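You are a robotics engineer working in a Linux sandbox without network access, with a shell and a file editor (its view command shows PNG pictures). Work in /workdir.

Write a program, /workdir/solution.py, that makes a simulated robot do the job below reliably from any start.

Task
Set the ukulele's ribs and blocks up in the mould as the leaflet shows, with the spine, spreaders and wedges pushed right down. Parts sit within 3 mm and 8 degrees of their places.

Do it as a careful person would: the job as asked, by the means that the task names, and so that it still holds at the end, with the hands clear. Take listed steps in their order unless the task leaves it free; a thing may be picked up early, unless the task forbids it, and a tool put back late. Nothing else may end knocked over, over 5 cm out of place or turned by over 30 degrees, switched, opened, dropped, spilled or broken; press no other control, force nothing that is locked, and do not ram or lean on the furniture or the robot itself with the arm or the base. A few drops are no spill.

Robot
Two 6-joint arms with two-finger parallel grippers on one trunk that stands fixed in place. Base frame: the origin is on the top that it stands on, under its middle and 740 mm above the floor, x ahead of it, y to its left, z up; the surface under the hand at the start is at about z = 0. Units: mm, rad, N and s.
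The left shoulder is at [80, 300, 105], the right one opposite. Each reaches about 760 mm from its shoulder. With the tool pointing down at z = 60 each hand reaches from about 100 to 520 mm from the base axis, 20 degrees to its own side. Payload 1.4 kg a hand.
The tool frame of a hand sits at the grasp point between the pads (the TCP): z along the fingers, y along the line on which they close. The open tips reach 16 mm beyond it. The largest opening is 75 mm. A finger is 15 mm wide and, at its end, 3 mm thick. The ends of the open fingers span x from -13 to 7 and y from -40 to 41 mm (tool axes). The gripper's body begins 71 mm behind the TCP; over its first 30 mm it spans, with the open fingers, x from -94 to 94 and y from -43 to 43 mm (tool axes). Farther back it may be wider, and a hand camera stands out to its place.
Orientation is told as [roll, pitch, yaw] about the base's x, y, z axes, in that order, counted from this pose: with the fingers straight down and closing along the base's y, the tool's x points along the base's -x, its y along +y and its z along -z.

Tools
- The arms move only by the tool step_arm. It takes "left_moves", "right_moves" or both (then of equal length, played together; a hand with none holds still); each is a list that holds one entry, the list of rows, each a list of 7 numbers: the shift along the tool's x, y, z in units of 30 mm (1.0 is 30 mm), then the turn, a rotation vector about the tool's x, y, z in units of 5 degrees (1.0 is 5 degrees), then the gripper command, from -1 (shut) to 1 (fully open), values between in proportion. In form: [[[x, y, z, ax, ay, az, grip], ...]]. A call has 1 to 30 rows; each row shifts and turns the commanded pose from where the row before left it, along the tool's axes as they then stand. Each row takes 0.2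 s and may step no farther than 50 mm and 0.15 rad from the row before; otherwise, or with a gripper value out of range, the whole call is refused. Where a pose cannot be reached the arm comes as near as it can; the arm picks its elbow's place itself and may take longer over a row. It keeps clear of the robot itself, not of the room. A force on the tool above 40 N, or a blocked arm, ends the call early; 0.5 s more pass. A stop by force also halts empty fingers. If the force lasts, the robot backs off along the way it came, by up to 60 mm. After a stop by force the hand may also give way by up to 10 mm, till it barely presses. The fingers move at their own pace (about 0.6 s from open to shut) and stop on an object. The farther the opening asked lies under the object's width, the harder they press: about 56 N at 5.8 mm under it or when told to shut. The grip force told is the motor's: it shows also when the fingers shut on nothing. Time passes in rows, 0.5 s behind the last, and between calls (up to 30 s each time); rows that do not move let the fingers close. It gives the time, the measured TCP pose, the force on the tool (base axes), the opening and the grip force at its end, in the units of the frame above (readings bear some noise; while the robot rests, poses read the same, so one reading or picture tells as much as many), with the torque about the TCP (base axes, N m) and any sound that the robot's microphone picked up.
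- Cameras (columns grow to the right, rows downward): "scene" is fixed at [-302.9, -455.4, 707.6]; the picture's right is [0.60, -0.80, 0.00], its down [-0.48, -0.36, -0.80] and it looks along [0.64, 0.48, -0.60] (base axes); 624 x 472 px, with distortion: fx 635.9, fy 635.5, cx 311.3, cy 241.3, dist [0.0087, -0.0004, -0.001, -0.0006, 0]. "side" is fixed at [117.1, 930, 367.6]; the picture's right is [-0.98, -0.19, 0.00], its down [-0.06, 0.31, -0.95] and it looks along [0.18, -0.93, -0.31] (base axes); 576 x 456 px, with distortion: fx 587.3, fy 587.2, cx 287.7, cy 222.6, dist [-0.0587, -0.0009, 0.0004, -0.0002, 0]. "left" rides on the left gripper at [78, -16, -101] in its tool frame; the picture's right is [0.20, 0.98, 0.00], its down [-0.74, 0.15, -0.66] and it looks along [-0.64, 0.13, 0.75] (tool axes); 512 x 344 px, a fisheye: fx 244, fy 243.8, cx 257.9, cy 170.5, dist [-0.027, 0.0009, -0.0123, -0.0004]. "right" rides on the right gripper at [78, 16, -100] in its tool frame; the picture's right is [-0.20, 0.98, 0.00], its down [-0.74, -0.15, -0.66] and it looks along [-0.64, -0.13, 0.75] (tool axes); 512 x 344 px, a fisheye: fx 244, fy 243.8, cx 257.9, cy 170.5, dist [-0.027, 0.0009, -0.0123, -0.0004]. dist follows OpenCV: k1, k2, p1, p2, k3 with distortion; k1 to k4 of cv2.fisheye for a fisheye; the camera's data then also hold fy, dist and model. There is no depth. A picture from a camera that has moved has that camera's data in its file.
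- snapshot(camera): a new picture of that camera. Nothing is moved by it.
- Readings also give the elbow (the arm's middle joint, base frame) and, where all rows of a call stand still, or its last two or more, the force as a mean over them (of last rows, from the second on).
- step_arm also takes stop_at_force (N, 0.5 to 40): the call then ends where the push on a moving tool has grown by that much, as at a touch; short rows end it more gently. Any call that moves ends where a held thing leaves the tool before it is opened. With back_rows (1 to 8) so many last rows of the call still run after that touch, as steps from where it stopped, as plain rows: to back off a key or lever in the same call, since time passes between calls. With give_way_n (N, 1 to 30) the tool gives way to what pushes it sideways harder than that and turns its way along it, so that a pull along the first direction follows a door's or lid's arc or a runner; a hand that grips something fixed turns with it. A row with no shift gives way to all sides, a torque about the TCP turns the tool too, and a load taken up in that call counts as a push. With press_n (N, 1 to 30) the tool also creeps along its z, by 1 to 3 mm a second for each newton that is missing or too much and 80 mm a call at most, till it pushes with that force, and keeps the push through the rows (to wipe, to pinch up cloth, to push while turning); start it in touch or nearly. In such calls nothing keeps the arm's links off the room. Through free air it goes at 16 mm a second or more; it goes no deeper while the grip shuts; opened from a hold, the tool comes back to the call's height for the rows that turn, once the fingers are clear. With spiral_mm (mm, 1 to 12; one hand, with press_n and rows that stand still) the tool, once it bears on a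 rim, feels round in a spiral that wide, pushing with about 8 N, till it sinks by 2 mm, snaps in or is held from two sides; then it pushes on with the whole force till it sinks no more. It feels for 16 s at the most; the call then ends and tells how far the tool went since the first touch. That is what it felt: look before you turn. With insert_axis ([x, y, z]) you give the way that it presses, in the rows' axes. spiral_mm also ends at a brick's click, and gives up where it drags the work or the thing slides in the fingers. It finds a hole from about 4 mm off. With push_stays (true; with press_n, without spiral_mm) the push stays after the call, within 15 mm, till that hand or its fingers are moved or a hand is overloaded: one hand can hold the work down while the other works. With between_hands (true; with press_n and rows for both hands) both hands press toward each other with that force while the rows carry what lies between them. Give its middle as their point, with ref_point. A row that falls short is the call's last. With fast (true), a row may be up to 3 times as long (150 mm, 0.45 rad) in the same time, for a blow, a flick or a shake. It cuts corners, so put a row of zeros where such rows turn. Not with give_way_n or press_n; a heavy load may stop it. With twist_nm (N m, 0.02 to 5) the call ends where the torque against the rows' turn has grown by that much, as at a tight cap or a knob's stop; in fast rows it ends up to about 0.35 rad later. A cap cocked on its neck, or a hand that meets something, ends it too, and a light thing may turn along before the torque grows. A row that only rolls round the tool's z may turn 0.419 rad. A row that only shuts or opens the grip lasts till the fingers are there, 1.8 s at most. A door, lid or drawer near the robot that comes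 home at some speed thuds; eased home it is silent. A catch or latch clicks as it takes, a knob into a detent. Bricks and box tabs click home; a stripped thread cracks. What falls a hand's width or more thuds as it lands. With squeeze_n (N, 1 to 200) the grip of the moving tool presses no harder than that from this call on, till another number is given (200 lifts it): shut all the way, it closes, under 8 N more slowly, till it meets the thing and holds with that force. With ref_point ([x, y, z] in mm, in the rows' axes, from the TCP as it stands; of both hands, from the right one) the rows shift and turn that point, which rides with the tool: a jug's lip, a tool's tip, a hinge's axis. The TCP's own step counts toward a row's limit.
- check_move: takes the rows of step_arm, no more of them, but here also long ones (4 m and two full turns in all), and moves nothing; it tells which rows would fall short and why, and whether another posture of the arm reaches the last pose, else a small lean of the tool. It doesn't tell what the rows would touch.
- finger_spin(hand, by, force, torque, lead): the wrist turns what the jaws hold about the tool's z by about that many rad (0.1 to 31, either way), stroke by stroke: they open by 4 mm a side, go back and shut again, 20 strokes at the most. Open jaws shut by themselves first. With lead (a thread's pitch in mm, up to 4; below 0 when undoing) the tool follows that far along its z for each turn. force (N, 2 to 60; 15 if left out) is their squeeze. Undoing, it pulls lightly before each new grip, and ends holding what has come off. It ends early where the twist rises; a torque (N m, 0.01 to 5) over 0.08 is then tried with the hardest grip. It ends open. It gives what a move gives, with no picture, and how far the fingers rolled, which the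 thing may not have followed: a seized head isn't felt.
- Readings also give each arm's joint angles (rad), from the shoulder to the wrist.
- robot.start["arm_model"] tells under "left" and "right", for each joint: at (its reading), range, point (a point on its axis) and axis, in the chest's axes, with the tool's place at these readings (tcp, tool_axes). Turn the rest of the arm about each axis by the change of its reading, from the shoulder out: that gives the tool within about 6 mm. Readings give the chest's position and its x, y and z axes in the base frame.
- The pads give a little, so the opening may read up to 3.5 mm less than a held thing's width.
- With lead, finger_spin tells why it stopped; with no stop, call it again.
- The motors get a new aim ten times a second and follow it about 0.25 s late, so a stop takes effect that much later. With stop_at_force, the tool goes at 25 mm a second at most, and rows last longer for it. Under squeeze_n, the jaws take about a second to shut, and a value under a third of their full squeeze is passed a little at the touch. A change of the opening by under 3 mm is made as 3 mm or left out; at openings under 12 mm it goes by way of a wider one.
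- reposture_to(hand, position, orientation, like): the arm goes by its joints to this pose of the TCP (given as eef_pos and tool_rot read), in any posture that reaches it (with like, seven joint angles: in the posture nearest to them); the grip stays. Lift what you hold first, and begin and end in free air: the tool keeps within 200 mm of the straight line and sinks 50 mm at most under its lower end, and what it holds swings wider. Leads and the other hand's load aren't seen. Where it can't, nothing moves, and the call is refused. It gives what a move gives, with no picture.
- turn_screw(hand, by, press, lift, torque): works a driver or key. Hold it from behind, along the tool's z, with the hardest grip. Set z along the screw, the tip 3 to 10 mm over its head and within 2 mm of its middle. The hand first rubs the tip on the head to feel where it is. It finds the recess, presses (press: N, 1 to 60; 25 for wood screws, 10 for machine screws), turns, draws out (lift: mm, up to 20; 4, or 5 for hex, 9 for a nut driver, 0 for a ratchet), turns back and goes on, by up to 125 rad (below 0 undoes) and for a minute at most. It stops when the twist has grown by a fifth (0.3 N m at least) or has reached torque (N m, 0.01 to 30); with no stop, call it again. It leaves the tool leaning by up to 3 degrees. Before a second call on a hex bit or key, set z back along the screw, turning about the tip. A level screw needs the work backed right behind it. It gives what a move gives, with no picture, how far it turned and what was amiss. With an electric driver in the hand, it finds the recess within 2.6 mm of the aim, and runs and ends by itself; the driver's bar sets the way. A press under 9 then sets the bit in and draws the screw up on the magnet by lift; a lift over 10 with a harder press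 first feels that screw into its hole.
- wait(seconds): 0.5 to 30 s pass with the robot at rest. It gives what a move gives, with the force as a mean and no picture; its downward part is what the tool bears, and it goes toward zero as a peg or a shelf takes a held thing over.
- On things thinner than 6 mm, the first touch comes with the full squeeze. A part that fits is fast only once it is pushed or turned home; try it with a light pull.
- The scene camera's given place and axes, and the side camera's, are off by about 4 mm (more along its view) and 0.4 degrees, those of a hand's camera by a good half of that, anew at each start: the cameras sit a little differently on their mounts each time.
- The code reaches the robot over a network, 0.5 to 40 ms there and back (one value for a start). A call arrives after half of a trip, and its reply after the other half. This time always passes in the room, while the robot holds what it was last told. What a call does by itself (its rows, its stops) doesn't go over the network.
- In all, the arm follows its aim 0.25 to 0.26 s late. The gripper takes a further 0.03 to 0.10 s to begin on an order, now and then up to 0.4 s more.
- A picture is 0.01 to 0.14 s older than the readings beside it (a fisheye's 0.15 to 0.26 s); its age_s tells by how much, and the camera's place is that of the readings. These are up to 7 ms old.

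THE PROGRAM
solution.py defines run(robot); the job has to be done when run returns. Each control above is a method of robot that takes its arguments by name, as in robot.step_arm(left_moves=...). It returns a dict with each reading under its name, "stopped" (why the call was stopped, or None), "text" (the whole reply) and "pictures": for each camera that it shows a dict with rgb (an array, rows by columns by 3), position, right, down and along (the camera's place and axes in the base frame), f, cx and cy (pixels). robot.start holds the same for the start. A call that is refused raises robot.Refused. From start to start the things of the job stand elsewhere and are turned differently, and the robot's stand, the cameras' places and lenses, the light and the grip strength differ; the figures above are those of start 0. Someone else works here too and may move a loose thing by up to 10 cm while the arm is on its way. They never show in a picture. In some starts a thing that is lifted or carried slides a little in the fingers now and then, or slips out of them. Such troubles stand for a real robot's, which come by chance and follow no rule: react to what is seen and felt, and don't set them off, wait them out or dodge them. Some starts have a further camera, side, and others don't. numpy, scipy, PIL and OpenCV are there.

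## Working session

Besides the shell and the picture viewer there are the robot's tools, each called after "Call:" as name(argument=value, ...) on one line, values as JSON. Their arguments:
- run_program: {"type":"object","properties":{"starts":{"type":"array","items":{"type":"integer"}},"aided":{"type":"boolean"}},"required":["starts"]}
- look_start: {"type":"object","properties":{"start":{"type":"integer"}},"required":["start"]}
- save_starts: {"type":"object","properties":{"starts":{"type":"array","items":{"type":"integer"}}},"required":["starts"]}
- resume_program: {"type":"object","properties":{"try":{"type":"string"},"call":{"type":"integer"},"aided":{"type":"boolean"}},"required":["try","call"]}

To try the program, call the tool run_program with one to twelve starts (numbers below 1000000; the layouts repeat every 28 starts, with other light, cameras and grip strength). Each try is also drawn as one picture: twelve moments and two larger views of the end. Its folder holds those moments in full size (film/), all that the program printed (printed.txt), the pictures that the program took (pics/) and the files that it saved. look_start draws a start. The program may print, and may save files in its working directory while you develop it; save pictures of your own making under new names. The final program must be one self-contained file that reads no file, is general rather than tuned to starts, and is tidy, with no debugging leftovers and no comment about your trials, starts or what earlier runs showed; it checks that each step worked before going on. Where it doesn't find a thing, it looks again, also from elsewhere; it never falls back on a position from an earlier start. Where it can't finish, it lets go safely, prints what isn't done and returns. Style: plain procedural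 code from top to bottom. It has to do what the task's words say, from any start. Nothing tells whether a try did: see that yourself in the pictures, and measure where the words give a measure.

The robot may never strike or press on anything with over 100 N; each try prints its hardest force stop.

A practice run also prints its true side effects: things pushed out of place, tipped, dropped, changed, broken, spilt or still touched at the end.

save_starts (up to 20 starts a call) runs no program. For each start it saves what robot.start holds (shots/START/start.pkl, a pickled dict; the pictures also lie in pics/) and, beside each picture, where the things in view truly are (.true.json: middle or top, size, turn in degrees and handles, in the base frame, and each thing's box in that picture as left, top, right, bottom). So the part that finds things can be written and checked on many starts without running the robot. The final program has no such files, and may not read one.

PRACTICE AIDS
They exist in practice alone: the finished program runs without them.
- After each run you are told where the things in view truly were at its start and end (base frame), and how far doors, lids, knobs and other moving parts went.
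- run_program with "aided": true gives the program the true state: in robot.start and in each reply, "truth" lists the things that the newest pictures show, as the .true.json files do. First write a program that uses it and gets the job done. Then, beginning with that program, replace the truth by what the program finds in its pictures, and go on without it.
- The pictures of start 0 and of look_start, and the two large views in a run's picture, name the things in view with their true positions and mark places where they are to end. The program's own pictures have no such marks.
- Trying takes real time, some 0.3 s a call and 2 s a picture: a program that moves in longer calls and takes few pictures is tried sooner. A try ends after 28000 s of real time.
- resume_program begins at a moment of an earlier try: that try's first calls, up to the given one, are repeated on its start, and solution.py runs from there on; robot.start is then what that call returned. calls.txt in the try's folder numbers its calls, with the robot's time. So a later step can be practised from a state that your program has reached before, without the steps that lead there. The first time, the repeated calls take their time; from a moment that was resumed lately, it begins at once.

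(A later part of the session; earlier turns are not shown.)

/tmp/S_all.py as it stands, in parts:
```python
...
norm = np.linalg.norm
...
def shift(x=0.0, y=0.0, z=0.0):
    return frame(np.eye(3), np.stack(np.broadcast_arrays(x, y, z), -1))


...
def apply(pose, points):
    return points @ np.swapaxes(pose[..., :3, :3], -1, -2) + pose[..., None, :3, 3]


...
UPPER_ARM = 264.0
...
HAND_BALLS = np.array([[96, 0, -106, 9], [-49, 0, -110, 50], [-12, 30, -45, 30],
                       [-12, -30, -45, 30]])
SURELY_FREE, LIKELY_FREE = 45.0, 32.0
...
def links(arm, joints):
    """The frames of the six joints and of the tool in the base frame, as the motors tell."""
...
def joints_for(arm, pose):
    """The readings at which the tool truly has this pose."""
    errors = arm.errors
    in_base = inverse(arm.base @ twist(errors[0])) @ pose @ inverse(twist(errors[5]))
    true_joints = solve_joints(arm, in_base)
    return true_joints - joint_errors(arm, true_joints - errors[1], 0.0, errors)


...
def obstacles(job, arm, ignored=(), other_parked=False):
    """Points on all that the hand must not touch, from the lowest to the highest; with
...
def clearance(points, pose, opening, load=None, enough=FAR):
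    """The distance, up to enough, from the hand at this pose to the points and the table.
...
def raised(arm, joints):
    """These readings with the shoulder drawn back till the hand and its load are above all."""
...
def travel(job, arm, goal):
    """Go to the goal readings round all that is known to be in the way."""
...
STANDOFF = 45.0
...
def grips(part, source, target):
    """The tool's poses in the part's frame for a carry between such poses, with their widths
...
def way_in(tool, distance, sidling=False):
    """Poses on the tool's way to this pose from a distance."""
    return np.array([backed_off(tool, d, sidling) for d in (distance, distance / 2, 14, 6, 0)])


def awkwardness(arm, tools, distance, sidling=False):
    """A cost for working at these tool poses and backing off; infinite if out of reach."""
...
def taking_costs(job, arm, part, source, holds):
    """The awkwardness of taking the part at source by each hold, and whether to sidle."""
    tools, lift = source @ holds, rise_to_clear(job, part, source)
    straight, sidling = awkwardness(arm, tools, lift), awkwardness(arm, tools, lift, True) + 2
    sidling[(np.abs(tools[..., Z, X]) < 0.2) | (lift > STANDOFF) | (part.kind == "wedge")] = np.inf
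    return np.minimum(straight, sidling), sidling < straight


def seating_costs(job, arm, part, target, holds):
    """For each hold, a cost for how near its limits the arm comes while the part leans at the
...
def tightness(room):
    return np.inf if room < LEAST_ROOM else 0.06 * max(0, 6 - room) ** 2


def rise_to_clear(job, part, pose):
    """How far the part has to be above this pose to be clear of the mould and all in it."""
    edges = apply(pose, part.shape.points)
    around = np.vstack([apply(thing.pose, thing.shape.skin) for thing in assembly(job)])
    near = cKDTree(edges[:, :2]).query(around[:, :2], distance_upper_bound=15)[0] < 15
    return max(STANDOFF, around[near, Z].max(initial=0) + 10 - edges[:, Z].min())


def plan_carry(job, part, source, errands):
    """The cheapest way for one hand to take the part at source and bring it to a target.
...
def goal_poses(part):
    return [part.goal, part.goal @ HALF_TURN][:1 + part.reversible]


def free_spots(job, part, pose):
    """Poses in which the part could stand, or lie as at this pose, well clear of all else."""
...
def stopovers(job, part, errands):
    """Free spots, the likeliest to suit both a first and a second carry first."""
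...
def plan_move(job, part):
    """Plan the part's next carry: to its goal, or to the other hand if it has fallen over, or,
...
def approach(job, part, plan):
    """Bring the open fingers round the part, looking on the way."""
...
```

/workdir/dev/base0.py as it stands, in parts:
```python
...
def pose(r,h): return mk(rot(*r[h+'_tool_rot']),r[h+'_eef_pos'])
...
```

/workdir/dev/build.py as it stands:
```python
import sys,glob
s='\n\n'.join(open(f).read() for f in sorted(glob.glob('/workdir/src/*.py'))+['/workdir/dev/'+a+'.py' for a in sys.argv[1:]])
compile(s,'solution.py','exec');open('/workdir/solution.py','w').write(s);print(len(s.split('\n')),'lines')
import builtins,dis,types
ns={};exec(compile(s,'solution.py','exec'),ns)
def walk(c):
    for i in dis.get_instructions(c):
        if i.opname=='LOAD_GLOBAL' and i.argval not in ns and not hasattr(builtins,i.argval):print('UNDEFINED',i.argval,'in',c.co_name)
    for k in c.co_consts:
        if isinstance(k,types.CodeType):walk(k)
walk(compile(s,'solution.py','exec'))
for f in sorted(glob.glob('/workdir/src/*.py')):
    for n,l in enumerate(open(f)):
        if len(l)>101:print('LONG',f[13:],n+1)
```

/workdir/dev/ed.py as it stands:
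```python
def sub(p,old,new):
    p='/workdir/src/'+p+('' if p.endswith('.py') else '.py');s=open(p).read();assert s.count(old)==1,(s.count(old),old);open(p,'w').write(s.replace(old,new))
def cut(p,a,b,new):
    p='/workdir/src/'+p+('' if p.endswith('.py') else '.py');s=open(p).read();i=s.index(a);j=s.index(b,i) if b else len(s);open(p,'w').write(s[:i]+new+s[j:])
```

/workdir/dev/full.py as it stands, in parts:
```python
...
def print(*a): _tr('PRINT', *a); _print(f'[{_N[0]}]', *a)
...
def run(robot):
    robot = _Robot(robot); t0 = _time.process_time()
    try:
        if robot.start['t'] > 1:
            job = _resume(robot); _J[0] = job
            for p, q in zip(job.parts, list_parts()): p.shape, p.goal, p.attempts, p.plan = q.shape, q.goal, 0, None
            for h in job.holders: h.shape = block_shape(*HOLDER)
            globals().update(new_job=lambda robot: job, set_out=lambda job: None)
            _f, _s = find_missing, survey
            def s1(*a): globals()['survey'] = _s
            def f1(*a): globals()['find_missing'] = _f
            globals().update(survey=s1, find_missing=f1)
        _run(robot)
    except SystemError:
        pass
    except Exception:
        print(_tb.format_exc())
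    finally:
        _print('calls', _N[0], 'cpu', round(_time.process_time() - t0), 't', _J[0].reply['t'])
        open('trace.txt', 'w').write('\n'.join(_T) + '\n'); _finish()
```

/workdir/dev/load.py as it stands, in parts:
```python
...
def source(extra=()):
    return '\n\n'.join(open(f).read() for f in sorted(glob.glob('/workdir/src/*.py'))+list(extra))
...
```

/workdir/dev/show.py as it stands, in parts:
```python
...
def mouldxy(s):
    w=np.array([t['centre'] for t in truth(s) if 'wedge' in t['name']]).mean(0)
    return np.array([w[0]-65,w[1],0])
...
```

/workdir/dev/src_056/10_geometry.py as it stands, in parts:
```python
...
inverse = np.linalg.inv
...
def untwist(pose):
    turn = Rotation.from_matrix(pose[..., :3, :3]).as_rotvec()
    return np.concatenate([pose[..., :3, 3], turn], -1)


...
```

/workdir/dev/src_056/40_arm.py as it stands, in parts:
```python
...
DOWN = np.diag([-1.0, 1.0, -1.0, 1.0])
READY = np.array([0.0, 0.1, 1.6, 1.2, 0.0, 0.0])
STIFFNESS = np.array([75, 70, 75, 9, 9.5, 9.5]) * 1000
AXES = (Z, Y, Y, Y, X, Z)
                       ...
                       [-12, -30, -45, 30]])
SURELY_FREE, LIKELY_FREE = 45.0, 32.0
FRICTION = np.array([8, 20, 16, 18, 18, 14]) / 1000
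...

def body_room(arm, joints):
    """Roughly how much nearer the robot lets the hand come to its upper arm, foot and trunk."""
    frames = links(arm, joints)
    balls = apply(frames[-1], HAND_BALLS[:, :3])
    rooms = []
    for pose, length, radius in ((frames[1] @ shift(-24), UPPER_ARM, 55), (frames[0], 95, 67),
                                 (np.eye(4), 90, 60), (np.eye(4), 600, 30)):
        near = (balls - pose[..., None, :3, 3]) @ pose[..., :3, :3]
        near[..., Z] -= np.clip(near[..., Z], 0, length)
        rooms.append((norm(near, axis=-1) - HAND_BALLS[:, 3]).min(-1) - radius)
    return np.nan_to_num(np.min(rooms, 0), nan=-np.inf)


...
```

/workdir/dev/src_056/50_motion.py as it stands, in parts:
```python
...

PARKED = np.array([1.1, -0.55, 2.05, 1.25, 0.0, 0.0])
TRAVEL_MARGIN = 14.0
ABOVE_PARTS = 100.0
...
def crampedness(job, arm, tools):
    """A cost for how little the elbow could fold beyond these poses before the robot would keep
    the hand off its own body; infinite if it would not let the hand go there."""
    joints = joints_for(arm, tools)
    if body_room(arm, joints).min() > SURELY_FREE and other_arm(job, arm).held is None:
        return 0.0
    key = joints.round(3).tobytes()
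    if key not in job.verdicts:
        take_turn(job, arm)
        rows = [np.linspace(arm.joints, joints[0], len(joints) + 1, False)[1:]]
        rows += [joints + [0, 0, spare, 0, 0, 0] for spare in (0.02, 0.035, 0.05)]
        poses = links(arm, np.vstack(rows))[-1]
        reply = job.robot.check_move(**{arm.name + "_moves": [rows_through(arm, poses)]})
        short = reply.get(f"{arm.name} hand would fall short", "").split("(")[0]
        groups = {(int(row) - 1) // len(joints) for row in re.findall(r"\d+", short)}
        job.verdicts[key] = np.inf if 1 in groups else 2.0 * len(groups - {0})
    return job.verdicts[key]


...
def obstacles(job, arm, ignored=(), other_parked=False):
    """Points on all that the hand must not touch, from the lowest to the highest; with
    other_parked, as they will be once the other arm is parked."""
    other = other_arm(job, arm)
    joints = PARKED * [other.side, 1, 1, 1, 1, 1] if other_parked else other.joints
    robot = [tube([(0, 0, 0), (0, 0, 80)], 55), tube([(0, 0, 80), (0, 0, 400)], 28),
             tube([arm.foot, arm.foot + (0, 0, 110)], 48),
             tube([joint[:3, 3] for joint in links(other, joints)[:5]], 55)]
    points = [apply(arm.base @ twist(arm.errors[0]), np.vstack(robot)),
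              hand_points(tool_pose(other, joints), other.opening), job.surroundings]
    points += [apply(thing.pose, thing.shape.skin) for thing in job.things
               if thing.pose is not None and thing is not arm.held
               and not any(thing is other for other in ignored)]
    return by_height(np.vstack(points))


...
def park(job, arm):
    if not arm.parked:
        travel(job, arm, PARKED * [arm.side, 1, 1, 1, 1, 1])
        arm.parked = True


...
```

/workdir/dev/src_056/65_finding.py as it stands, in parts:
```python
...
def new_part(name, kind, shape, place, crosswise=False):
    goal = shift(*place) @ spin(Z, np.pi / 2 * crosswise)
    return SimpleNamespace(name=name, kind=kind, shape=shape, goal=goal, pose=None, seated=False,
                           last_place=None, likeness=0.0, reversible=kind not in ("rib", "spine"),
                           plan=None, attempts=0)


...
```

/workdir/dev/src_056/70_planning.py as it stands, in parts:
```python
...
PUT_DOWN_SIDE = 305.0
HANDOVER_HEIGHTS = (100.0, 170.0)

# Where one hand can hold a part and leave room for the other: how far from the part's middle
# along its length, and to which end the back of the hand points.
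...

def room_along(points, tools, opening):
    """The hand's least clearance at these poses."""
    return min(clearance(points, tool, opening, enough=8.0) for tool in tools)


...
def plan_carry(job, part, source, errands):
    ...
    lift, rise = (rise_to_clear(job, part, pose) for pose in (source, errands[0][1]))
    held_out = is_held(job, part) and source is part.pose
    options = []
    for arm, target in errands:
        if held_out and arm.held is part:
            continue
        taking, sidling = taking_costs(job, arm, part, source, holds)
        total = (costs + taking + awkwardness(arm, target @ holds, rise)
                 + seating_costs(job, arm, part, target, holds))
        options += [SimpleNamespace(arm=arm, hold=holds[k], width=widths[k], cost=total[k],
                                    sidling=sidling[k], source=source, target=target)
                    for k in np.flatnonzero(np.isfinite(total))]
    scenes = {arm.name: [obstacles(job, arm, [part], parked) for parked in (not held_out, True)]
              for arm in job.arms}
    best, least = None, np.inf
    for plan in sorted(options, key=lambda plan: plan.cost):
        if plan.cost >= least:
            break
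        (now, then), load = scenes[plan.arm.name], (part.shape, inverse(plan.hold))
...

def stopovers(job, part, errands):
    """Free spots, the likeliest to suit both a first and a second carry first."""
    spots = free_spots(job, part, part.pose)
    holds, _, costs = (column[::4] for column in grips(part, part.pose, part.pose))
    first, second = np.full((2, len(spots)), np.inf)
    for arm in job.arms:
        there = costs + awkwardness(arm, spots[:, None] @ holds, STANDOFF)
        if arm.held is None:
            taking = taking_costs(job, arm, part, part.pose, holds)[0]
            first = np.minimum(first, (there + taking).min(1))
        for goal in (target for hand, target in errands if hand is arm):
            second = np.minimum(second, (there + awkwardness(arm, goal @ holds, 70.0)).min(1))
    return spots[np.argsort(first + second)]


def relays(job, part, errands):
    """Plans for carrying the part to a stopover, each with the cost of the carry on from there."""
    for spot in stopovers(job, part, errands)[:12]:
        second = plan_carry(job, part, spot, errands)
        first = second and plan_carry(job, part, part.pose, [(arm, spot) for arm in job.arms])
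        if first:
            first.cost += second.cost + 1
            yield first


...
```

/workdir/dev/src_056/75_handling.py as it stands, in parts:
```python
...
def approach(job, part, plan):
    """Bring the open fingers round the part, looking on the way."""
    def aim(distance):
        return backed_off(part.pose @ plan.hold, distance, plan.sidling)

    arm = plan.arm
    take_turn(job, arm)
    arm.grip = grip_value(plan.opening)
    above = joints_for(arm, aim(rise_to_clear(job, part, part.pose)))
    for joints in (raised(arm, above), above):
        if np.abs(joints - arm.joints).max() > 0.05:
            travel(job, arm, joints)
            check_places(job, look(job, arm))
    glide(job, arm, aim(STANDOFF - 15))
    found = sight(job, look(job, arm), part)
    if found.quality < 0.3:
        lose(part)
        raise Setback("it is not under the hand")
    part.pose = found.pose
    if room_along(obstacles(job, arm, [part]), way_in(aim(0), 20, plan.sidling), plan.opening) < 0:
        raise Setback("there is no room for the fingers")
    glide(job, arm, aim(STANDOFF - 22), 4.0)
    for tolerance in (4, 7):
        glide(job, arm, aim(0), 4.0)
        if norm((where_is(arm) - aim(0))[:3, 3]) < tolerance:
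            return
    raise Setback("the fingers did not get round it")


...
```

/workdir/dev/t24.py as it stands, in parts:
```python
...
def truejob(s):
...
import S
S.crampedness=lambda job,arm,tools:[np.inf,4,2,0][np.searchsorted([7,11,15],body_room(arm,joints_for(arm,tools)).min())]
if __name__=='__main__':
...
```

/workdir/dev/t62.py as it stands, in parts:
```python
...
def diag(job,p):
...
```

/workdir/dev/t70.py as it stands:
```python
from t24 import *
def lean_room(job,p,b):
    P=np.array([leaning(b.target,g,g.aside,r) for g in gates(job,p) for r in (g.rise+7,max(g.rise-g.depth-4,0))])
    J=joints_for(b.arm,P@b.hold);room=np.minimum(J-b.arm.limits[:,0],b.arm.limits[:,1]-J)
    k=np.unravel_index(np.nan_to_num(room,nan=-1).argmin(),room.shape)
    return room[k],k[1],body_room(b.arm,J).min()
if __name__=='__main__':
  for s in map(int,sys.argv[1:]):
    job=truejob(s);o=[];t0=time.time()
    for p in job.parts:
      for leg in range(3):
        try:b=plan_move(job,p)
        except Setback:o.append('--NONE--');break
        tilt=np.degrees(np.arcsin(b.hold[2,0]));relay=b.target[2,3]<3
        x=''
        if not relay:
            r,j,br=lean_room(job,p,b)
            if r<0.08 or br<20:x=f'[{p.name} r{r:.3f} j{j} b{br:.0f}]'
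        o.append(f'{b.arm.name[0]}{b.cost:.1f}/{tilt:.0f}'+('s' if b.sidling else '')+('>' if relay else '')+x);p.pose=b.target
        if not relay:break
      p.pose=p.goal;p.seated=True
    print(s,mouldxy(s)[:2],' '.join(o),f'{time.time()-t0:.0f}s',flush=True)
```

Call:
run_program(starts=[156], aided=true)

```text
start 156: the program ran to its end; ended at 27 s after 407 calls; force stops 0; side effects: none; picture: runs/059_start156/film.png
truly, at the start (base frame, mm): bent mahogany rib middle [361.0, -94.0, 28.0], turned -97.0 degrees; bent mahogany rib middle [360.0, 300.0, 28.0], turned 90.0 degrees; wide neck block middle [387.0, -37.0, 36.0], turned -79.0 degrees; narrow tail block middle [139.0, 179.0, 36.0], turned 7.0 degrees; notched spine middle [429.0, -207.0, 20.0], turned 0.0 degrees; long spreader middle [440.0, 394.0, 24.0], turned 0.0 degrees; short spreader middle [133.0, -171.0, 24.0], turned 165.0 degrees; medium spreader middle [248.0, 394.0, 24.0], turned -1.0 degrees; walnut wedge middle [425.0, -32.0, 48.0], turned 0.0 degrees; walnut wedge middle [425.0, 272.0, 48.0], turned 0.0 degrees; black jack socket middle [328.0, -435.0, 11.0], turned -90.0 degrees; brass saddle middle [328.0, 456.0, 7.0], turned -90.0 degrees; blue tone potentiometer middle [259.0, -435.0, 18.0], turned -90.0 degrees; brass thumb nut middle [278.0, 458.0, 5.0], turned -90.0 degrees; brass saddle middle [328.0, 504.0, 7.0], turned -90.0 degrees; brass thumb nut middle [278.0, 507.0, 5.0], turned -90.0 degrees
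truly, at the end (base frame, mm): bent mahogany rib middle [361.0, -94.0, 28.0], turned -97.0 degrees; bent mahogany rib middle [360.0, 300.0, 28.0], turned 90.0 degrees; wide neck block middle [387.0, -37.0, 36.0], turned -79.0 degrees; narrow tail block middle [139.0, 179.0, 36.0], turned 7.0 degrees; notched spine middle [429.0, -207.0, 20.0], turned 0.0 degrees; long spreader middle [440.0, 394.0, 24.0], turned 0.0 degrees; short spreader middle [133.0, -171.0, 24.0], turned 165.0 degrees; medium spreader middle [248.0, 394.0, 24.0], turned -1.0 degrees; walnut wedge middle [425.0, -32.0, 48.0], turned 0.0 degrees; walnut wedge middle [425.0, 272.0, 48.0], turned 0.0 degrees; large volume potentiometer middle [119.0, -435.0, 18.0], turned -90.0 degrees; large volume potentiometer middle [189.0, -435.0, 18.0], turned -90.0 degrees; blue tone potentiometer middle [259.0, -435.0, 18.0], turned -90.0 degrees; tapered control panel middle [120.0, -600.0, 11.0], turned -90.0 degrees; black jack socket middle [328.0, -435.0, 11.0], turned -90.0 degrees; leaflet middle [625.0, 122.0, 133.0], turned -90.0 degrees
81 ['row 8 (row 8: the arm would meet the other arm; short by 33.0 mm and 0.07 rad; no clear posture reaches the last pose from here; it does with the tool turned by [-0.262, 0.035, 0.0] rad about the base axes)', 'row 7, 8 (row 7: the arm would meet the other arm; short by 46.0 mm and 0.297 rad; no clear posture reaches the last pose from here; it does with the tool turned by [-0.401, -0.314, -0.14] rad about the base axes)', 'row 8 (row 8: the arm would meet the other arm; short by 56.0 mm and 0.14 rad; no clear posture reaches the last pose from here)', 'row 8 (row 8: the arm would meet the other arm; short by 20.0 mm and 0.105 rad; no clear posture reaches the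 last pose from here; it does with the tool turned by [-0.262, -0.017, 0.017] rad about the base axes)', 'row 7, 8 (row 7: the arm would meet the other arm; short by 13.0 mm and 0.052 rad; no clear posture reaches the last pose from here; it does with the tool turned by [-0.087, -0.244, 0.035] rad about the base axes)']
```

```bash
cd /workdir; python3 dev/build.py; ls runs | tail -2
```

```text
2202 lines
058_start156
059_start156
```

```bash
cd /workdir/dev; cat > t72.py <<'E'
from t24 import *
import pickle,re
from scipy.optimize import minimize
job=truejob(156);L,R=job.arms
out,p=pickle.load(open('/workdir/runs/059_start156/other.pkl','rb'))
Q=np.array([q for q,t in out]);bad=np.array(['other arm' in t for q,t in out]);print(len(Q),bad.sum(),sum(bool(t) for q,t in out))
G=links(R,p);F=links(L,Q)
def cap(pts,pose,length):
    near=(pts-pose[:3,3])@pose[:3,:3];near[...,2]-=np.clip(near[...,2],0,length);return norm(near,axis=-1)
balls=apply(F[-1],HAND_BALLS[:,:3])
up=(cap(balls,G[1]@shift(-24),264)-HAND_BALLS[:,3]).min(-1)-55
ft=(cap(balls,G[0],95)-HAND_BALLS[:,3]).min(-1)-67
wr=np.minimum(cap(F[3][:,:3,3],G[1]@shift(-24),264),cap(F[3][:,:3,3],G[2]@shift(-60),245))
m=np.minimum(up,ft)
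for name,v in (('balls',m),('wrist',wr)):
    print(name,'bad',np.sort(v[bad])[::-1][:20].round(),'good',np.sort(v[~bad])[:20].round())
for off in (80,90,100,110):
    v=np.minimum(m,wr-off);print(off,'bad',np.sort(v[bad])[::-1][:12].round(),'good',np.sort(v[~bad])[:12].round())
k=np.argsort(-m*bad)[:10];print(np.c_[up[k],ft[k],wr[k]].round());
k=np.argsort(m+1000*bad)[:10];print(np.c_[up[k],ft[k],wr[k]].round());
E
python3 t72.py
```

```text
400 75 81
balls bad [37. 31. 27. 26. 23. 23. 21. 21. 19. 17. 13. 12. 12. 12.  9.  7.  6.  6.  5.  4.] good [-33. -21. -12.  -9.  -4.  -3.  -3.  -2.  -0.   1.   1.   2.   3.   3.   5.   5.   7.   8.   9.  10.]
wrist bad [167. 157. 149. 144. 141. 137. 137. 134. 133. 131. 129. 127. 121. 119. 118. 117. 116. 115. 111. 110.] good [ 89.  99.  99. 102. 107. 107. 109. 109. 113. 113. 114. 114. 119. 119. 121. 121. 122. 123. 124. 125.]
80 bad [35. 21. 18. 17. 16. 13. 12. 12. 11.  4.  4.  1.] good [-33. -21. -12.  -9.  -4.  -3.  -3.  -2.  -0.   1.   1.   2.]
90 bad [25. 16. 13. 12. 10.  8.  6.  4.  3.  1. -2. -3.] good [-33. -21. -12.  -9.  -4.  -3.  -3.  -2.  -1.  -0.   1.   2.]
100 bad [15. 13.  6.  5. -0. -2. -2. -3. -4. -6. -7. -9.] good [-33. -21. -12. -11.  -9.  -4.  -3.  -3.  -2.  -1.  -0.   1.]
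110 bad [  7.   5.  -2.  -3.  -4.  -5. -10. -10. -10. -10. -11. -12.] good [-33. -21. -21. -12. -11.  -9.  -8.  -4.  -3.  -3.  -3.  -3.]
[[ 37.  81. 115.]
 [ 31.  43.  59.]
 [ 27.  45.  98.]
 [ 26.  45.  91.]
 [ 23.  49.  84.]
 [ 23.  66.  78.]
 [ 21.  29.  96.]
 [ 21.  58. 106.]
 [ 19.  36.  81.]
 [ 17.  63. 100.]]
[[-20. -33.  99.]
 [-21.  17. 119.]
 [-12.  22. 131.]
 [ -9.  52. 142.]
 [ -4.  10. 119.]
 [ -3.  27. 123.]
 [  6.  -3. 134.]
 [ -2.  77. 212.]
 [ -0.  27. 211.]
 [  1.  12.  89.]]
```

```bash
cd /workdir/dev; cat > /tmp/e1.py <<'E'
from ed import *
sub('50_motion','''PARKED = np.array([1.1, -0.55, 2.05, 1.25, 0.0, 0.0])
''','')
sub('40_arm','''READY = np.array([0.0, 0.1, 1.6, 1.2, 0.0, 0.0])
''','''MIRROR = np.diag([1.0, -1.0, 1.0, 1.0])
READY = np.array([0.0, 0.1, 1.6, 1.2, 0.0, 0.0])
PARKED = np.array([1.1, -0.55, 2.05, 1.25, 0.0, 0.0])
''')
cut('40_arm','def body_room','        near = (balls','''def parking(arm):
    return PARKED * [arm.side, 1, 1, 1, 1, 1]


def body_room(arm, joints):
    """Roughly how much nearer the robot lets the hand come to its upper arm, foot and trunk, and
    to the other arm when that is parked."""
    frames, other = links(arm, joints), MIRROR @ links(arm, parking(arm))
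    balls = apply(frames[-1], HAND_BALLS[:, :3])
    rooms = []
    for pose, length, radius in ((frames[1] @ shift(-24), UPPER_ARM, 55), (frames[0], 95, 67),
                                 (other[1] @ shift(-24), UPPER_ARM, 62), (other[0], 95, 67),
                                 (np.eye(4), 90, 60), (np.eye(4), 600, 30)):
''')
sub('50_motion','''    joints = PARKED * [other.side, 1, 1, 1, 1, 1] if other_parked else other.joints''','''    joints = parking(other) if other_parked else other.joints''')
sub('50_motion','''travel(job, arm, PARKED * [arm.side, 1, 1, 1, 1, 1])''','''travel(job, arm, parking(arm))''')
sub('50_motion','''    """A cost for how little the elbow could fold beyond these poses before the robot would keep
    the hand off its own body; infinite if it would not let the hand go there."""
    joints = joints_for(arm, tools)
''','''    """A cost for how little the arm could fold and swing in beyond these poses before the robot
    would keep the hand off its own body; infinite if it would not let the hand go there."""
    joints = joints_for(arm, tools)
    joints = np.vstack([raised(arm, joints[0]), joints])
''')
sub('50_motion','''        rows += [joints + [0, 0, spare, 0, 0, 0] for spare in (0.02, 0.035, 0.05)]
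''','''        inward = np.array([-0.4 * arm.side, 0, 1, 0, 0, 0])
        rows += [joints + spare * inward for spare in (0.02, 0.035, 0.05)]
''')
sub('65_finding','''plan=None, attempts=0)''','''plan=None, tried=[], attempts=0)''')
sub('70_planning','''HANDOVER_HEIGHTS = (100.0, 170.0)
''','''HANDOVER_HEIGHTS = (100.0, 170.0)
MUCH_THE_SAME = np.array([40.0, 40.0, 40.0, 0.3, 0.3, 0.3])
''')
sub('70_planning','''def room_along(points, tools, opening):''','''def repeating_costs(arm, part, source, target, holds):
    """For each hold, a cost for how like the earlier tries it is at either end of the carry, so
    that what has failed is not just done again."""
    repeats = np.zeros((2, len(holds)))
    for plan in (plan for plan in part.tried if plan.arm is arm):
        before, now = np.array([plan.source, plan.target]) @ plan.hold, np.array([source, target])
        off = untwist((inverse(before) @ now)[:, None] @ holds)
        repeats += np.exp(-((off / MUCH_THE_SAME) ** 2).sum(-1))
    return 0.5 * (repeats ** 2).sum(0)


def room_along(points, tools, opening):''')
sub('70_planning','''                 + seating_costs(job, arm, part, target, holds))
''','''                 + seating_costs(job, arm, part, target, holds)
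                 + repeating_costs(arm, part, source, target, holds))
''')
sub('75_handling','''    arm = plan.arm
    approach(job, part, plan)
''','''    arm = plan.arm
    part.tried.append(plan)
    approach(job, part, plan)
''')
E
PYTHONPATH=.:$PYTHONPATH python3 /tmp/e1.py; grep -n "def untwist" -A8 ../src/10_geometry.py; grep -n "PARKED" ../src/*.py
sed -i 's/p.shape, p.goal, p.attempts, p.plan = q.shape, q.goal, 0, None/p.shape, p.goal, p.attempts, p.plan, p.tried = q.shape, q.goal, 0, None, []/' full.py
sed -i 's/body_room(arm,joints_for(arm,tools)).min())\]/body_room(arm,np.vstack([raised(arm,joints_for(arm,tools)[0]),joints_for(arm,tools)])).min())]/' t24.py
(python3 t70.py $(seq 0 13) > /tmp/a3.txt 2>&1 & python3 t70.py $(seq 14 27) > /tmp/b3.txt 2>&1; wait); diff <(cat /tmp/a2.txt /tmp/b2.txt | sed 's/ [0-9]*s$//;s/\[[a-z][^]]*\]//g') <(cat /tmp/a3.txt /tmp/b3.txt| sed 's/ [0-9]*s$//;s/\[[a-z][^]]*\]//g')
```

```text
42:def untwist(pose):
43-    turn = Rotation.from_matrix(pose[..., :3, :3]).as_rotvec()
44-    return np.concatenate([pose[..., :3, 3], turn], -1)
45-
46-
47-def apply(pose, points):
48-    return points @ np.swapaxes(pose[..., :3, :3], -1, -2) + pose[..., None, :3, 3]
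49-
50-
../src/40_arm.py:13:PARKED = np.array([1.1, -0.55, 2.05, 1.25, 0.0, 0.0])
../src/40_arm.py:75:    return PARKED * [arm.side, 1, 1, 1, 1, 1]
../src/60_looking.py:227:        follow(job, arm, joint_line(arm, arm.joints, np.append(arm.joints[0], PARKED[1:]), 24.0))
6,8c6,8
< 5 [360. -30.] l2.2/-8 r2.2/-8 r3.4/-28 r1.9/0 r1.2/-8 l2.3/-8 r2.3/-8 l6.3/8> r2.8/-16 l4.0/-40 r3.5/-24
< 6 [360. 120.] l1.8/0 r2.8/-16 l2.8/-16 l14.6/28s> l1.7/0 r3.3/0> l1.2/-8 l2.3/-8 l2.4/-8 l2.4/-8 l3.0/-24 l3.8/-28
< 7 [360. 120.] l1.8/0 r2.8/-16 l2.8/-16 l13.6/24> l1.7/0 r4.7/-32 l2.0/0 l2.6/0 l2.4/-8 l3.0/-24 l3.8/-28
---
> 5 [360. -30.] l2.2/-8 r2.2/-8 r3.4/-28 r1.9/0 r1.2/-8 l2.3/-8 r2.3/-8 l6.1/16> r2.7/-16 l4.0/-40 r3.5/-24
> 6 [360. 120.] l1.8/0 r2.8/-16 l2.8/-16 l17.1/24s> l1.7/0 r3.3/0> l1.2/-8 l2.3/-8 l2.4/-8 l2.4/-8 l3.0/-24 l3.8/-28
> 7 [360. 120.] l1.8/0 r2.8/-16 l2.8/-16 l13.9/8> l1.7/0 r4.7/-32 l2.0/0 l2.6/0 l2.4/-8 l3.0/-24 l3.8/-28
10c10
< 9 [360. 120.] l1.8/0 r2.8/-16 l2.8/-16 l16.3/28s> l1.7/0 l3.8/-28 l2.3/-8 l3.3/-16 l2.4/-8 l3.0/-24 l3.8/-28
---
> 9 [360. 120.] l1.8/0 r2.8/-16 l2.8/-16 --NONE-- l3.8/-28 l2.3/-8 r4.7/-36 l2.4/-8 l3.0/-24 l3.8/-28
21c21
< 20 [360.  70.] l1.8/0 r2.8/-16 l3.1/-24 l1.7/0 r3.6/-16> l1.2/-8 l2.3/-8 l3.1/-16 l3.5/0 l3.0/-24 r4.1/-32
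---
> 20 [360.  70.] l1.8/0 r2.8/-16 l3.1/-24 l1.7/0 r3.6/-16> l1.2/-8 l2.3/-8 r5.3/-24 l3.5/0 l3.0/-24 r4.1/-32
24c24
< 23 [360.  70.] l1.8/0 r2.6/-16 l3.1/-24 l1.7/0 r3.3/0> l1.2/-8 l2.5/-16 l3.1/-16 l2.7/-8 l3.0/-24 r4.1/-32
---
> 23 [360.  70.] l1.8/0 r2.6/-16 l3.1/-24 l1.7/0 r3.3/0> l1.2/-8 l2.5/-16 r3.3/-28 l2.7/-8 l3.0/-24 r4.1/-32
27c27
< 26 [360. -30.] l2.2/-8 r2.2/-8 r4.0/-24 r2.8/-8 r1.2/-8 l2.3/-8 r2.8/-16 l5.0/16> r2.7/-16 l4.0/-40 r3.5/-24
---
> 26 [360. -30.] l2.2/-8 r2.2/-8 r4.0/-24 l3.2/-24 r1.2/-8 l2.3/-8 r2.8/-16 l5.0/16> r2.7/-16 l4.0/-40 r3.5/-24
```

```bash
cd /workdir/dev; cat > /tmp/e1.py <<'E'
from ed import *
cut('70_planning','''    repeats = np.zeros((2, len(holds)))''','''def room_along''','''    def likeness_to(before, pose):
        return np.exp(-((untwist(inverse(before) @ pose @ holds) / MUCH_THE_SAME) ** 2).sum(1))

    plans = [plan for plan in part.tried if plan.arm is arm]
    taking = sum(likeness_to(plan.source @ plan.hold, source) for plan in plans)
    placing = sum(likeness_to(plan.target @ plan.hold, target) for plan in plans)
    return 0.5 * (taking ** 2 + placing ** 2)


''')
E
PYTHONPATH=.:$PYTHONPATH python3 /tmp/e1.py
cat > t73.py <<'E'
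from t24 import *
def caps(arm,joints):
    frames, other = links(arm, joints), MIRROR @ links(arm, parking(arm))
    balls = apply(frames[-1], HAND_BALLS[:, :3]);rooms=[]
    for pose, length, radius in ((frames[1] @ shift(-24), UPPER_ARM, 55), (frames[0], 95, 67),(other[1] @ shift(-24), UPPER_ARM, 62), (other[0], 95, 67),(np.eye(4), 90, 60), (np.eye(4), 600, 30)):
        near = (balls - pose[..., None, :3, 3]) @ pose[..., :3, :3]
        near[..., Z] -= np.clip(near[..., Z], 0, length)
        rooms.append((norm(near, axis=-1) - HAND_BALLS[:, 3]).min(-1) - radius)
    return np.array(rooms).T
S.crampedness=lambda job,arm,tools:[np.inf,4,2,0][np.searchsorted([7,11,15],body_room(arm,joints_for(arm,tools)).min())]
for s in (9,6,7):
    job=truejob(s)
    for p in job.parts[:3]:p.pose=p.goal;p.seated=True
    p=job.parts[3];b=plan_move(job,p);print(s,b.arm.name,b.cost,b.sidling,(b.source[:3,3]+mouldxy(s)).round())
    J=joints_for(b.arm,way_in(b.source@b.hold,rise_to_clear(job,p,p.pose),b.sidling));J=np.vstack([raised(b.arm,J[0]),J]);print(np.c_[J,caps(b.arm,J).round()])
E
python3 t73.py
```

```text
Traceback (most recent call last):
  File "/workdir/dev/t73.py", line 14, in <module>
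    p=job.parts[3];b=plan_move(job,p);print(s,b.arm.name,b.cost,b.sidling,(b.source[:3,3]+mouldxy(s)).round())
                     ~~~~~~~~~^^^^^^^
  File "/tmp/S_all.py", line 1811, in plan_move
    raise Setback("no hand can take it and reach its place")
S.Setback: no hand can take it and reach its place
```

```bash
cd /workdir/dev; cat > t74.py <<'E'
from t24 import *
for s in map(int,sys.argv[1:]):
    job=truejob(s)
    for p in job.parts[:3]:p.pose=p.goal;p.seated=True
    p=job.parts[3];print(s,(p.pose[:3,3]+mouldxy(s)).round(),np.degrees(untwist(p.pose)[5]).round())
    for k in range(5):
        t0=time.time()
        try:b=plan_move(job,p)
        except Setback:print('  NONE',f'{time.time()-t0:.0f}s');continue
        J=joints_for(b.arm,way_in(b.source@b.hold,rise_to_clear(job,p,p.pose),b.sidling));J=np.vstack([raised(b.arm,J[0]),J])
        print('  ',b.arm.name,round(b.cost,1),b.sidling,'tilt',np.degrees(np.arcsin(b.hold[2,0])).round(),b.hold[:3,3].round(),'w',b.width,'to',(b.target[:3,3]+mouldxy(s)).round(),'body',body_room(b.arm,J).round(),f'{time.time()-t0:.0f}s',flush=True)
E
(python3 t74.py 9 13 > /tmp/a.txt 2>&1 & python3 t74.py 6 7 18 > /tmp/b.txt 2>&1; wait); cat /tmp/a.txt /tmp/b.txt; grep -h "PLAN tail block" ../runs/0{36,44,51}_start{93,121,149,90,146,91,119,147}/trace.txt 2>/dev/null
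```

```text
9 [139. 256.   0.] -51.0
  NONE 45s
  NONE 41s
  NONE 47s
  NONE 49s
  NONE 48s
13 [161. 228.   0.] -127.0
   left 8.1 False tilt 16.0 [ 0.  5. 76.] w 30.0 to [238. -69.   0.] body [24. 24. 20. 18. 17. 16.] 42s
   left 8.6 False tilt 16.0 [ 0.  5. 59.] w 30.0 to [155. 125.   0.] body [21. 21. 17. 15. 13. 12.] 32s
   left 9.1 False tilt 16.0 [ 0.  5. 59.] w 30.0 to [157.  53.   0.] body [21. 21. 17. 15. 13. 12.] 48s
   left 8.7 False tilt 16.0 [ 0.  5. 59.] w 30.0 to [166. 161.   0.] body [21. 21. 17. 15. 13. 12.] 48s
   left 9.1 False tilt 16.0 [ 0.  5. 53.] w 30.0 to [149.  29.   0.] body [20. 20. 15. 14. 12. 11.] 28s
6 [157. 266.   0.] 157.0
   left 17.1 True tilt 24.0 [-15.   0.  76.] w 16.0 to [246. 334.   0.] body [32. 32. 22. 19. 16. 13.] 28s
   left 14.4 True tilt 28.0 [-15.   0.  75.] w 16.0 to [269. 298.   0.] body [33. 33. 24. 21. 18. 16.] 23s
   left 16.1 True tilt 24.0 [-15.   0.  71.] w 16.0 to [132. 122.   0.] body [31. 31. 22. 18. 15. 12.] 33s
   left 18.4 True tilt 16.0 [-13.   0.  76.] w 16.0 to [154. 110.   0.] body [27. 27. 17. 13. 10.  8.] 29s
   left 18.4 True tilt 16.0 [-13.   0.  76.] w 16.0 to [271. 303.   0.] body [27. 27. 17. 13. 10.  8.] 23s
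7 [152. 313.   0.] -24.0
   left 13.9 False tilt 8.0 [12.  0. 76.] w 16.0 to [242. 358.   0.] body [26. 26. 19. 16. 13. 11.] 32s
   left 14.1 False tilt 8.0 [12.  0. 76.] w 16.0 to [296. 283.   0.] body [26. 26. 19. 16. 13. 11.] 26s
   left 13.7 False tilt 24.0 [15.  0. 53.] w 16.0 to [232. 349.   0.] body [20. 20. 16. 14. 13. 12.] 28s
   left 13.7 False tilt 24.0 [15.  0. 53.] w 16.0 to [228. 278.   0.] body [20. 20. 16. 14. 13. 12.] 22s
   left 12.3 True tilt 28.0 [15.  0. 64.] w 16.0 to [271. 303.   0.] body [31. 31. 23. 20. 17. 15.] 15s
18 [114. 224.   0.] 83.0
   left 9.3 True tilt 32.0 [-0. -8. 70.] w 30.0 to [261. 334.   0.] body [35. 35. 28. 25. 19. 15.] 14s
   left 9.3 True tilt 32.0 [-0. -8. 70.] w 30.0 to [321. 330.   0.] body [35. 35. 28. 25. 19. 15.] 13s
   left 9.3 True tilt 32.0 [-0. -8. 70.] w 30.0 to [162. 115.   0.] body [35. 35. 28. 25. 19. 15.] 14s
   left 9.3 True tilt 32.0 [-0. -8. 70.] w 30.0 to [304. 308.   0.] body [35. 35. 28. 25. 19. 15.] 14s
   left 10.4 True tilt 32.0 [-0. -8. 70.] w 30.0 to [253. 305.   0.] body [35. 35. 28. 25. 19. 15.] 15s
[272] PLAN tail block left cost 13.1 tilt 36 sidling tcp [ 0.   8.3 57.7] open 50 w 30.0 src [-220.  136.  -52.] tgt [-118.  168.    0.  -13.]
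[292] PLAN tail block left cost 2.2 tilt 0 tcp [-0.  -3.  59.4] open 50 w 30.0 src [-115.  171.  -12.] tgt [-107.    0.   10.   90.]
[311] PLAN tail block left cost 13.4 tilt 24 sidling tcp [-14.7   0.   75.6] open 36 w 16.0 src [-221.  136.  128.] tgt [-207.  -65.    0. -157.]
[331] PLAN tail block left cost 2.0 tilt 0 tcp [ 0.   3.  59.4] open 50 w 30.0 src [-206.  -66. -157.] tgt [-107.    0.   10.  -90.]
[187] PLAN tail block left cost 12.7 tilt 24 sidling tcp [-6.7  0.  70.6] open 36 w 16.0 src [-203.  146.  158.] tgt [-207.  -12.    0. -133.]
[207] PLAN tail block left cost 1.8 tilt 0 tcp [ 0.   3.  53.4] open 50 w 30.0 src [-208.  -11. -132.] tgt [-107.    0.   10.  -90.]
[276] PLAN tail block left cost 12.4 tilt 24 sidling tcp [-14.7   0.   70.6] open 36 w 16.0 src [-209.  194.  157.] tgt [-207.  -65.    0. -157.]
[296] PLAN tail block left cost 1.9 tilt 0 tcp [ 0.   3.  53.4] open 50 w 30.0 src [-207.  -65. -158.] tgt [-107.    0.   10.  -90.]
```

```bash
cd /workdir/dev; cat > t75.py <<'E'
from t24 import *
s=int(sys.argv[1])
job=truejob(s)
for p in job.parts[:3]:p.pose=p.goal;p.seated=True
p=job.parts[3];arm=job.arms[0]
holds,widths,costs=grips(p,p.pose,p.pose)
taking,sid=taking_costs(job,arm,p,p.pose,holds)
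now=obstacles(job,arm,[p]);lift=rise_to_clear(job,p,p.pose)
print(len(holds),np.isfinite(taking).sum())
rows=[]
for k in np.flatnonzero(np.isfinite(taking)):
    T=way_in(p.pose@holds[k],lift,sid[k]);J=joints_for(arm,T)
    br=body_room(arm,J).min()
    if br<0:continue
    rows.append((k,k%4,costs[k]+taking[k],sid[k],np.degrees(np.arcsin(holds[k][2,0])),widths[k],*holds[k][:3,3],br,body_room(arm,raised(arm,J[0])),room_along(now,T,widths[k]+9),clearance(now,T[0],widths[k],(p.shape,inverse(holds[k])))))
rows=np.array(rows);np.set_printoptions(precision=1,threshold=100000);print(rows[np.argsort(-rows[:,9])][:30])
E
python3 t75.py 9
```

```text
1360 288
[[1265.     1.    10.9    1.    44.    16.    17.3    0.    50.9   17.2   32.1  -25.1   -7.6]
 [1266.     2.    11.3    1.    44.    16.    17.3    0.    56.9   17.    32.1  -20.4   -2.6]
 [1267.     3.    11.8    1.    44.    16.    17.3    0.    62.9   17.    32.1  -16.8    2.4]
 [1259.     3.    12.7    1.    40.    16.    16.8    0.    74.3   16.    31.8   -5.9   15.4]
 [1258.     2.    11.8    1.    40.    16.    16.8    0.    69.3   15.7   31.6   -8.7   14.5]
 [1257.     1.    11.1    1.    40.    16.    16.8    0.    63.3   15.5   31.3  -11.8    9.2]
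 [1256.     0.    10.7    1.    40.    16.    16.8    0.    57.3   15.4   31.1  -14.8    4.5]
 [1255.     3.    10.3    1.    40.    16.    16.8    0.    51.3   15.3   30.9  -19.2   -0.8]
 [1249.     1.    12.1    1.    36.    16.    16.3    0.    74.7   14.7   31.1   -0.5   15.5]
 [1248.     0.    11.2    1.    36.    16.    16.3    0.    69.7   14.3   30.7   -3.5   15.4]
 [1247.     3.    10.6    1.    36.    16.    16.3    0.    63.7   13.9   30.2   -7.4   15.3]
 [1246.     2.    10.1    1.    36.    16.    16.3    0.    57.7   13.5   29.8  -10.4   11.6]
 [1239.     3.    11.6    1.    32.    16.    15.8    0.    75.    13.3   30.1    3.9   15.6]
 [1245.     1.     9.9    1.    36.    16.    16.3    0.    51.7   13.2   29.3  -13.5    6.1]
 [ 928.     0.    11.9    1.    44.    16.     9.3    0.    68.9   13.    28.6  -11.     7.3]
 [ 927.     3.    11.2    1.    44.    16.     9.3    0.    62.9   12.9   28.4  -15.7    2.3]
 [ 925.     1.    10.4    1.    44.    16.     9.3    0.    50.9   12.8   28.1  -25.1   -7.2]
 [ 926.     2.    10.8    1.    44.    16.     9.3    0.    56.9   12.8   28.2  -20.4   -2.4]
 [1238.     2.    10.7    1.    32.    16.    15.8    0.    70.    12.7   29.5    1.4   15.5]
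 [ 919.     3.    12.2    1.    40.    16.     8.8    0.    74.3   12.1   28.2   -0.9   17. ]
 [1237.     1.    10.1    1.    32.    16.    15.8    0.    64.    12.    28.8   -2.    15.4]
 [ 918.     2.    11.3    1.    40.    16.     8.8    0.    69.3   11.7   27.9   -4.8   14.4]
 [1229.     1.    11.1    1.    28.    16.    15.2    0.    75.3   11.6   28.8    7.8   15.7]
 [ 588.     0.    11.7    1.    44.    16.     6.3    0.    68.9   11.5   27.3  -11.     7.5]
 [1236.     0.     9.9    1.    32.    16.    15.8    0.    58.    11.4   28.1   -6.2   15.2]
 [ 917.     1.    10.6    1.    40.    16.     8.8    0.    63.3   11.3   27.5   -9.7    9.3]
 [ 587.     3.    11.     1.    44.    16.     6.3    0.    62.9   11.3   27.   -15.7    2.5]
 [ 586.     2.    10.6    1.    44.    16.     6.3    0.    56.9   11.2   26.8  -20.4   -2.6]
 [ 585.     1.    10.2    1.    44.    16.     6.3    0.    50.9   11.2   26.6  -25.1   -7.4]
 [ 916.     0.    10.2    1.    40.    16.     8.8    0.    57.3   11.    27.1  -14.4    4.4]]
```

```bash
cd /workdir/dev; cat > t76.py <<'E'
from t24 import *
s=int(sys.argv[1])
job=truejob(s)
for p in job.parts[:3]:p.pose=p.goal;p.seated=True
p=job.parts[3];errands=list(itertools.product(job.arms,goal_poses(p)))
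for spot in stopovers(job,p,errands)[:12]:
    second=plan_carry(job,p,spot,errands)
    first=plan_carry(job,p,p.pose,[(arm,spot) for arm in job.arms])
    holds,widths,costs=grips(p,p.pose,p.pose)
    print((spot[:3,3]+mouldxy(s)).round(),np.degrees(untwist(spot)[5]).round(),second and round(second.cost,1),first and round(first.cost,1),awkwardness(job.arms[0],spot@holds[[1239,1229]],45),flush=True)
E
python3 t76.py 9; grep -n "PLAN tail block" ../runs/0{36,44,51}_start{93,121,149}/trace.txt
```

```text
[298. 302.   0.] 179.0 1.7 None [inf inf]
[369. 306.   0.] 173.0 1.7 None [inf inf]
[290. -57.   0.] 101.0 1.7 None [inf inf]
[155.  74.   0.] -44.0 1.7 None [inf inf]
[478. 351.   0.] 166.0 1.7 None [inf inf]
[260. 279.   0.] 0.0 1.7 None [inf inf]
[298. 318.   0.] -5.0 1.7 None [inf inf]
[443. 342.   0.] 18.0 1.7 None [inf inf]
[230. 318.   0.] 2.0 1.7 None [inf inf]
[360. 319.   0.] 28.0 1.7 None [inf inf]
[447. 329.   0.] 12.0 1.7 None [inf inf]
[178. -13.   0.] -45.0 1.7 None [inf inf]
../runs/044_start121/trace.txt:72:[272] PLAN tail block left cost 13.1 tilt 36 sidling tcp [ 0.   8.3 57.7] open 50 w 30.0 src [-220.  136.  -52.] tgt [-118.  168.    0.  -13.]
../runs/044_start121/trace.txt:79:[292] PLAN tail block left cost 2.2 tilt 0 tcp [-0.  -3.  59.4] open 50 w 30.0 src [-115.  171.  -12.] tgt [-107.    0.   10.   90.]
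../runs/051_start149/trace.txt:61:[311] PLAN tail block left cost 13.4 tilt 24 sidling tcp [-14.7   0.   75.6] open 36 w 16.0 src [-221.  136.  128.] tgt [-207.  -65.    0. -157.]
../runs/051_start149/trace.txt:68:[331] PLAN tail block left cost 2.0 tilt 0 tcp [ 0.   3.  59.4] open 50 w 30.0 src [-206.  -66. -157.] tgt [-107.    0.   10.  -90.]grep: ../runs/036_start93/trace.txt: No such file or directory
grep: ../runs/036_start121/trace.txt: No such file or directory
grep: ../runs/036_start149/trace.txt: No such file or directory
grep: ../runs/044_start93/trace.txt: No such file or directory
grep: ../runs/044_start149/trace.txt: No such file or directory
grep: ../runs/051_start93/trace.txt: No such file or directory
grep: ../runs/051_start121/trace.txt: No such file or directory
```

```bash
cd /workdir/dev; cat > /tmp/e1.py <<'E'
from ed import *
cut('70_planning','def stopovers','def relays','''def usable_holds(job, arm, part):
    """Some of the holds by which the hand has room to take the part, and their rough costs."""
    holds, widths, costs = grips(part, part.pose, part.pose)
    tools, points = part.pose @ holds, obstacles(job, arm, [part], other_parked=True)
    costs = (costs + taking_costs(job, arm, part, part.pose, holds)[0]
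             + 0.5 * np.maximum(0, BARELY_FREE - body_room(arm, joints_for(arm, tools))))
    for k in np.flatnonzero(np.isfinite(costs)):
        costs[k] += tightness(room_along(points, [tools[k]], widths[k] + 9))
    usable = np.flatnonzero(np.isfinite(costs))
    usable = usable[::len(usable) // 200 + 1]
    return holds[usable], costs[usable]


def stopovers(job, part, errands):
    """Free spots, the likeliest to suit both a first and a second carry first."""
    spots = free_spots(job, part, part.pose)
    first, second = np.full((2, len(spots)), np.inf)
    for arm in job.arms:
        holds, costs = usable_holds(job, arm, part)
        if arm.held is None and len(holds):
            there = costs + awkwardness(arm, spots[:, None] @ holds, STANDOFF)
            first = np.minimum(first, there.min(1))
        holds, _, costs = (column[::4] for column in grips(part, part.pose, part.pose))
        there = costs + awkwardness(arm, spots[:, None] @ holds, STANDOFF)
        for goal in (target for hand, target in errands if hand is arm):
            second = np.minimum(second, (there + awkwardness(arm, goal @ holds, 70.0)).min(1))
    return spots[np.argsort(first + second)]


''')
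sub('40_arm','SURELY_FREE, LIKELY_FREE = 45.0, 32.0','SURELY_FREE, LIKELY_FREE, BARELY_FREE = 45.0, 32.0, 14.0')
E
PYTHONPATH=.:$PYTHONPATH python3 /tmp/e1.py
sed -i 's/range(5)/range(3)/' t74.py
(python3 t74.py 9 13 > /tmp/a.txt 2>&1 & python3 t74.py 6 7 18 > /tmp/b.txt 2>&1; wait); cat /tmp/a.txt /tmp/b.txt
```

```text
9 [139. 256.   0.] -51.0
   left 16.2 True tilt 28.0 [15.  0. 75.] w 16.0 to [324. 322.   0.] body [29. 29. 20. 17. 14. 12.] 21s
   left 15.8 True tilt 28.0 [15.  0. 75.] w 16.0 to [300. 383.   0.] body [29. 29. 20. 17. 14. 12.] 29s
   left 15.8 True tilt 28.0 [15.  0. 75.] w 16.0 to [269. 271.   0.] body [29. 29. 20. 17. 14. 12.] 26s
13 [161. 228.   0.] -127.0
   left 8.1 False tilt 16.0 [ 0.  5. 76.] w 30.0 to [247. 358.   0.] body [24. 24. 20. 18. 17. 16.] 22s
   left 8.1 False tilt 16.0 [ 0.  5. 76.] w 30.0 to [321. 380.   0.] body [24. 24. 20. 18. 17. 16.] 21s
   left 8.1 False tilt 16.0 [ 0.  5. 76.] w 30.0 to [303. 341.   0.] body [24. 24. 20. 18. 17. 16.] 20s
6 [157. 266.   0.] 157.0
   left 14.1 True tilt 28.0 [-15.   0.  75.] w 16.0 to [316. 291.   0.] body [33. 33. 24. 21. 18. 16.] 20s
   left 14.1 True tilt 28.0 [-15.   0.  75.] w 16.0 to [274. 290.   0.] body [33. 33. 24. 21. 18. 16.] 24s
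   left 14.1 True tilt 28.0 [-15.   0.  75.] w 16.0 to [144. -60.   0.] body [33. 33. 24. 21. 18. 16.] 21s
7 [152. 313.   0.] -24.0
   left 13.1 True tilt 24.0 [15.  0. 76.] w 16.0 to [324. 322.   0.] body [32. 32. 24. 21. 18. 16.] 21s
   left 12.6 True tilt 28.0 [15.  0. 70.] w 16.0 to [268. 328.   0.] body [32. 32. 24. 21. 18. 16.] 23s
   left 12.9 True tilt 28.0 [15.  0. 64.] w 16.0 to [381. 320.   0.] body [31. 31. 23. 20. 17. 15.] 19s
18 [114. 224.   0.] 83.0
   left 9.3 True tilt 32.0 [-0. -8. 70.] w 30.0 to [261. 334.   0.] body [35. 35. 28. 25. 19. 15.] 15s
   left 9.3 True tilt 32.0 [-0. -8. 70.] w 30.0 to [321. 330.   0.] body [35. 35. 28. 25. 19. 15.] 14s
   left 9.3 True tilt 32.0 [-0. -8. 70.] w 30.0 to [162. 115.   0.] body [35. 35. 28. 25. 19. 15.] 13s
```

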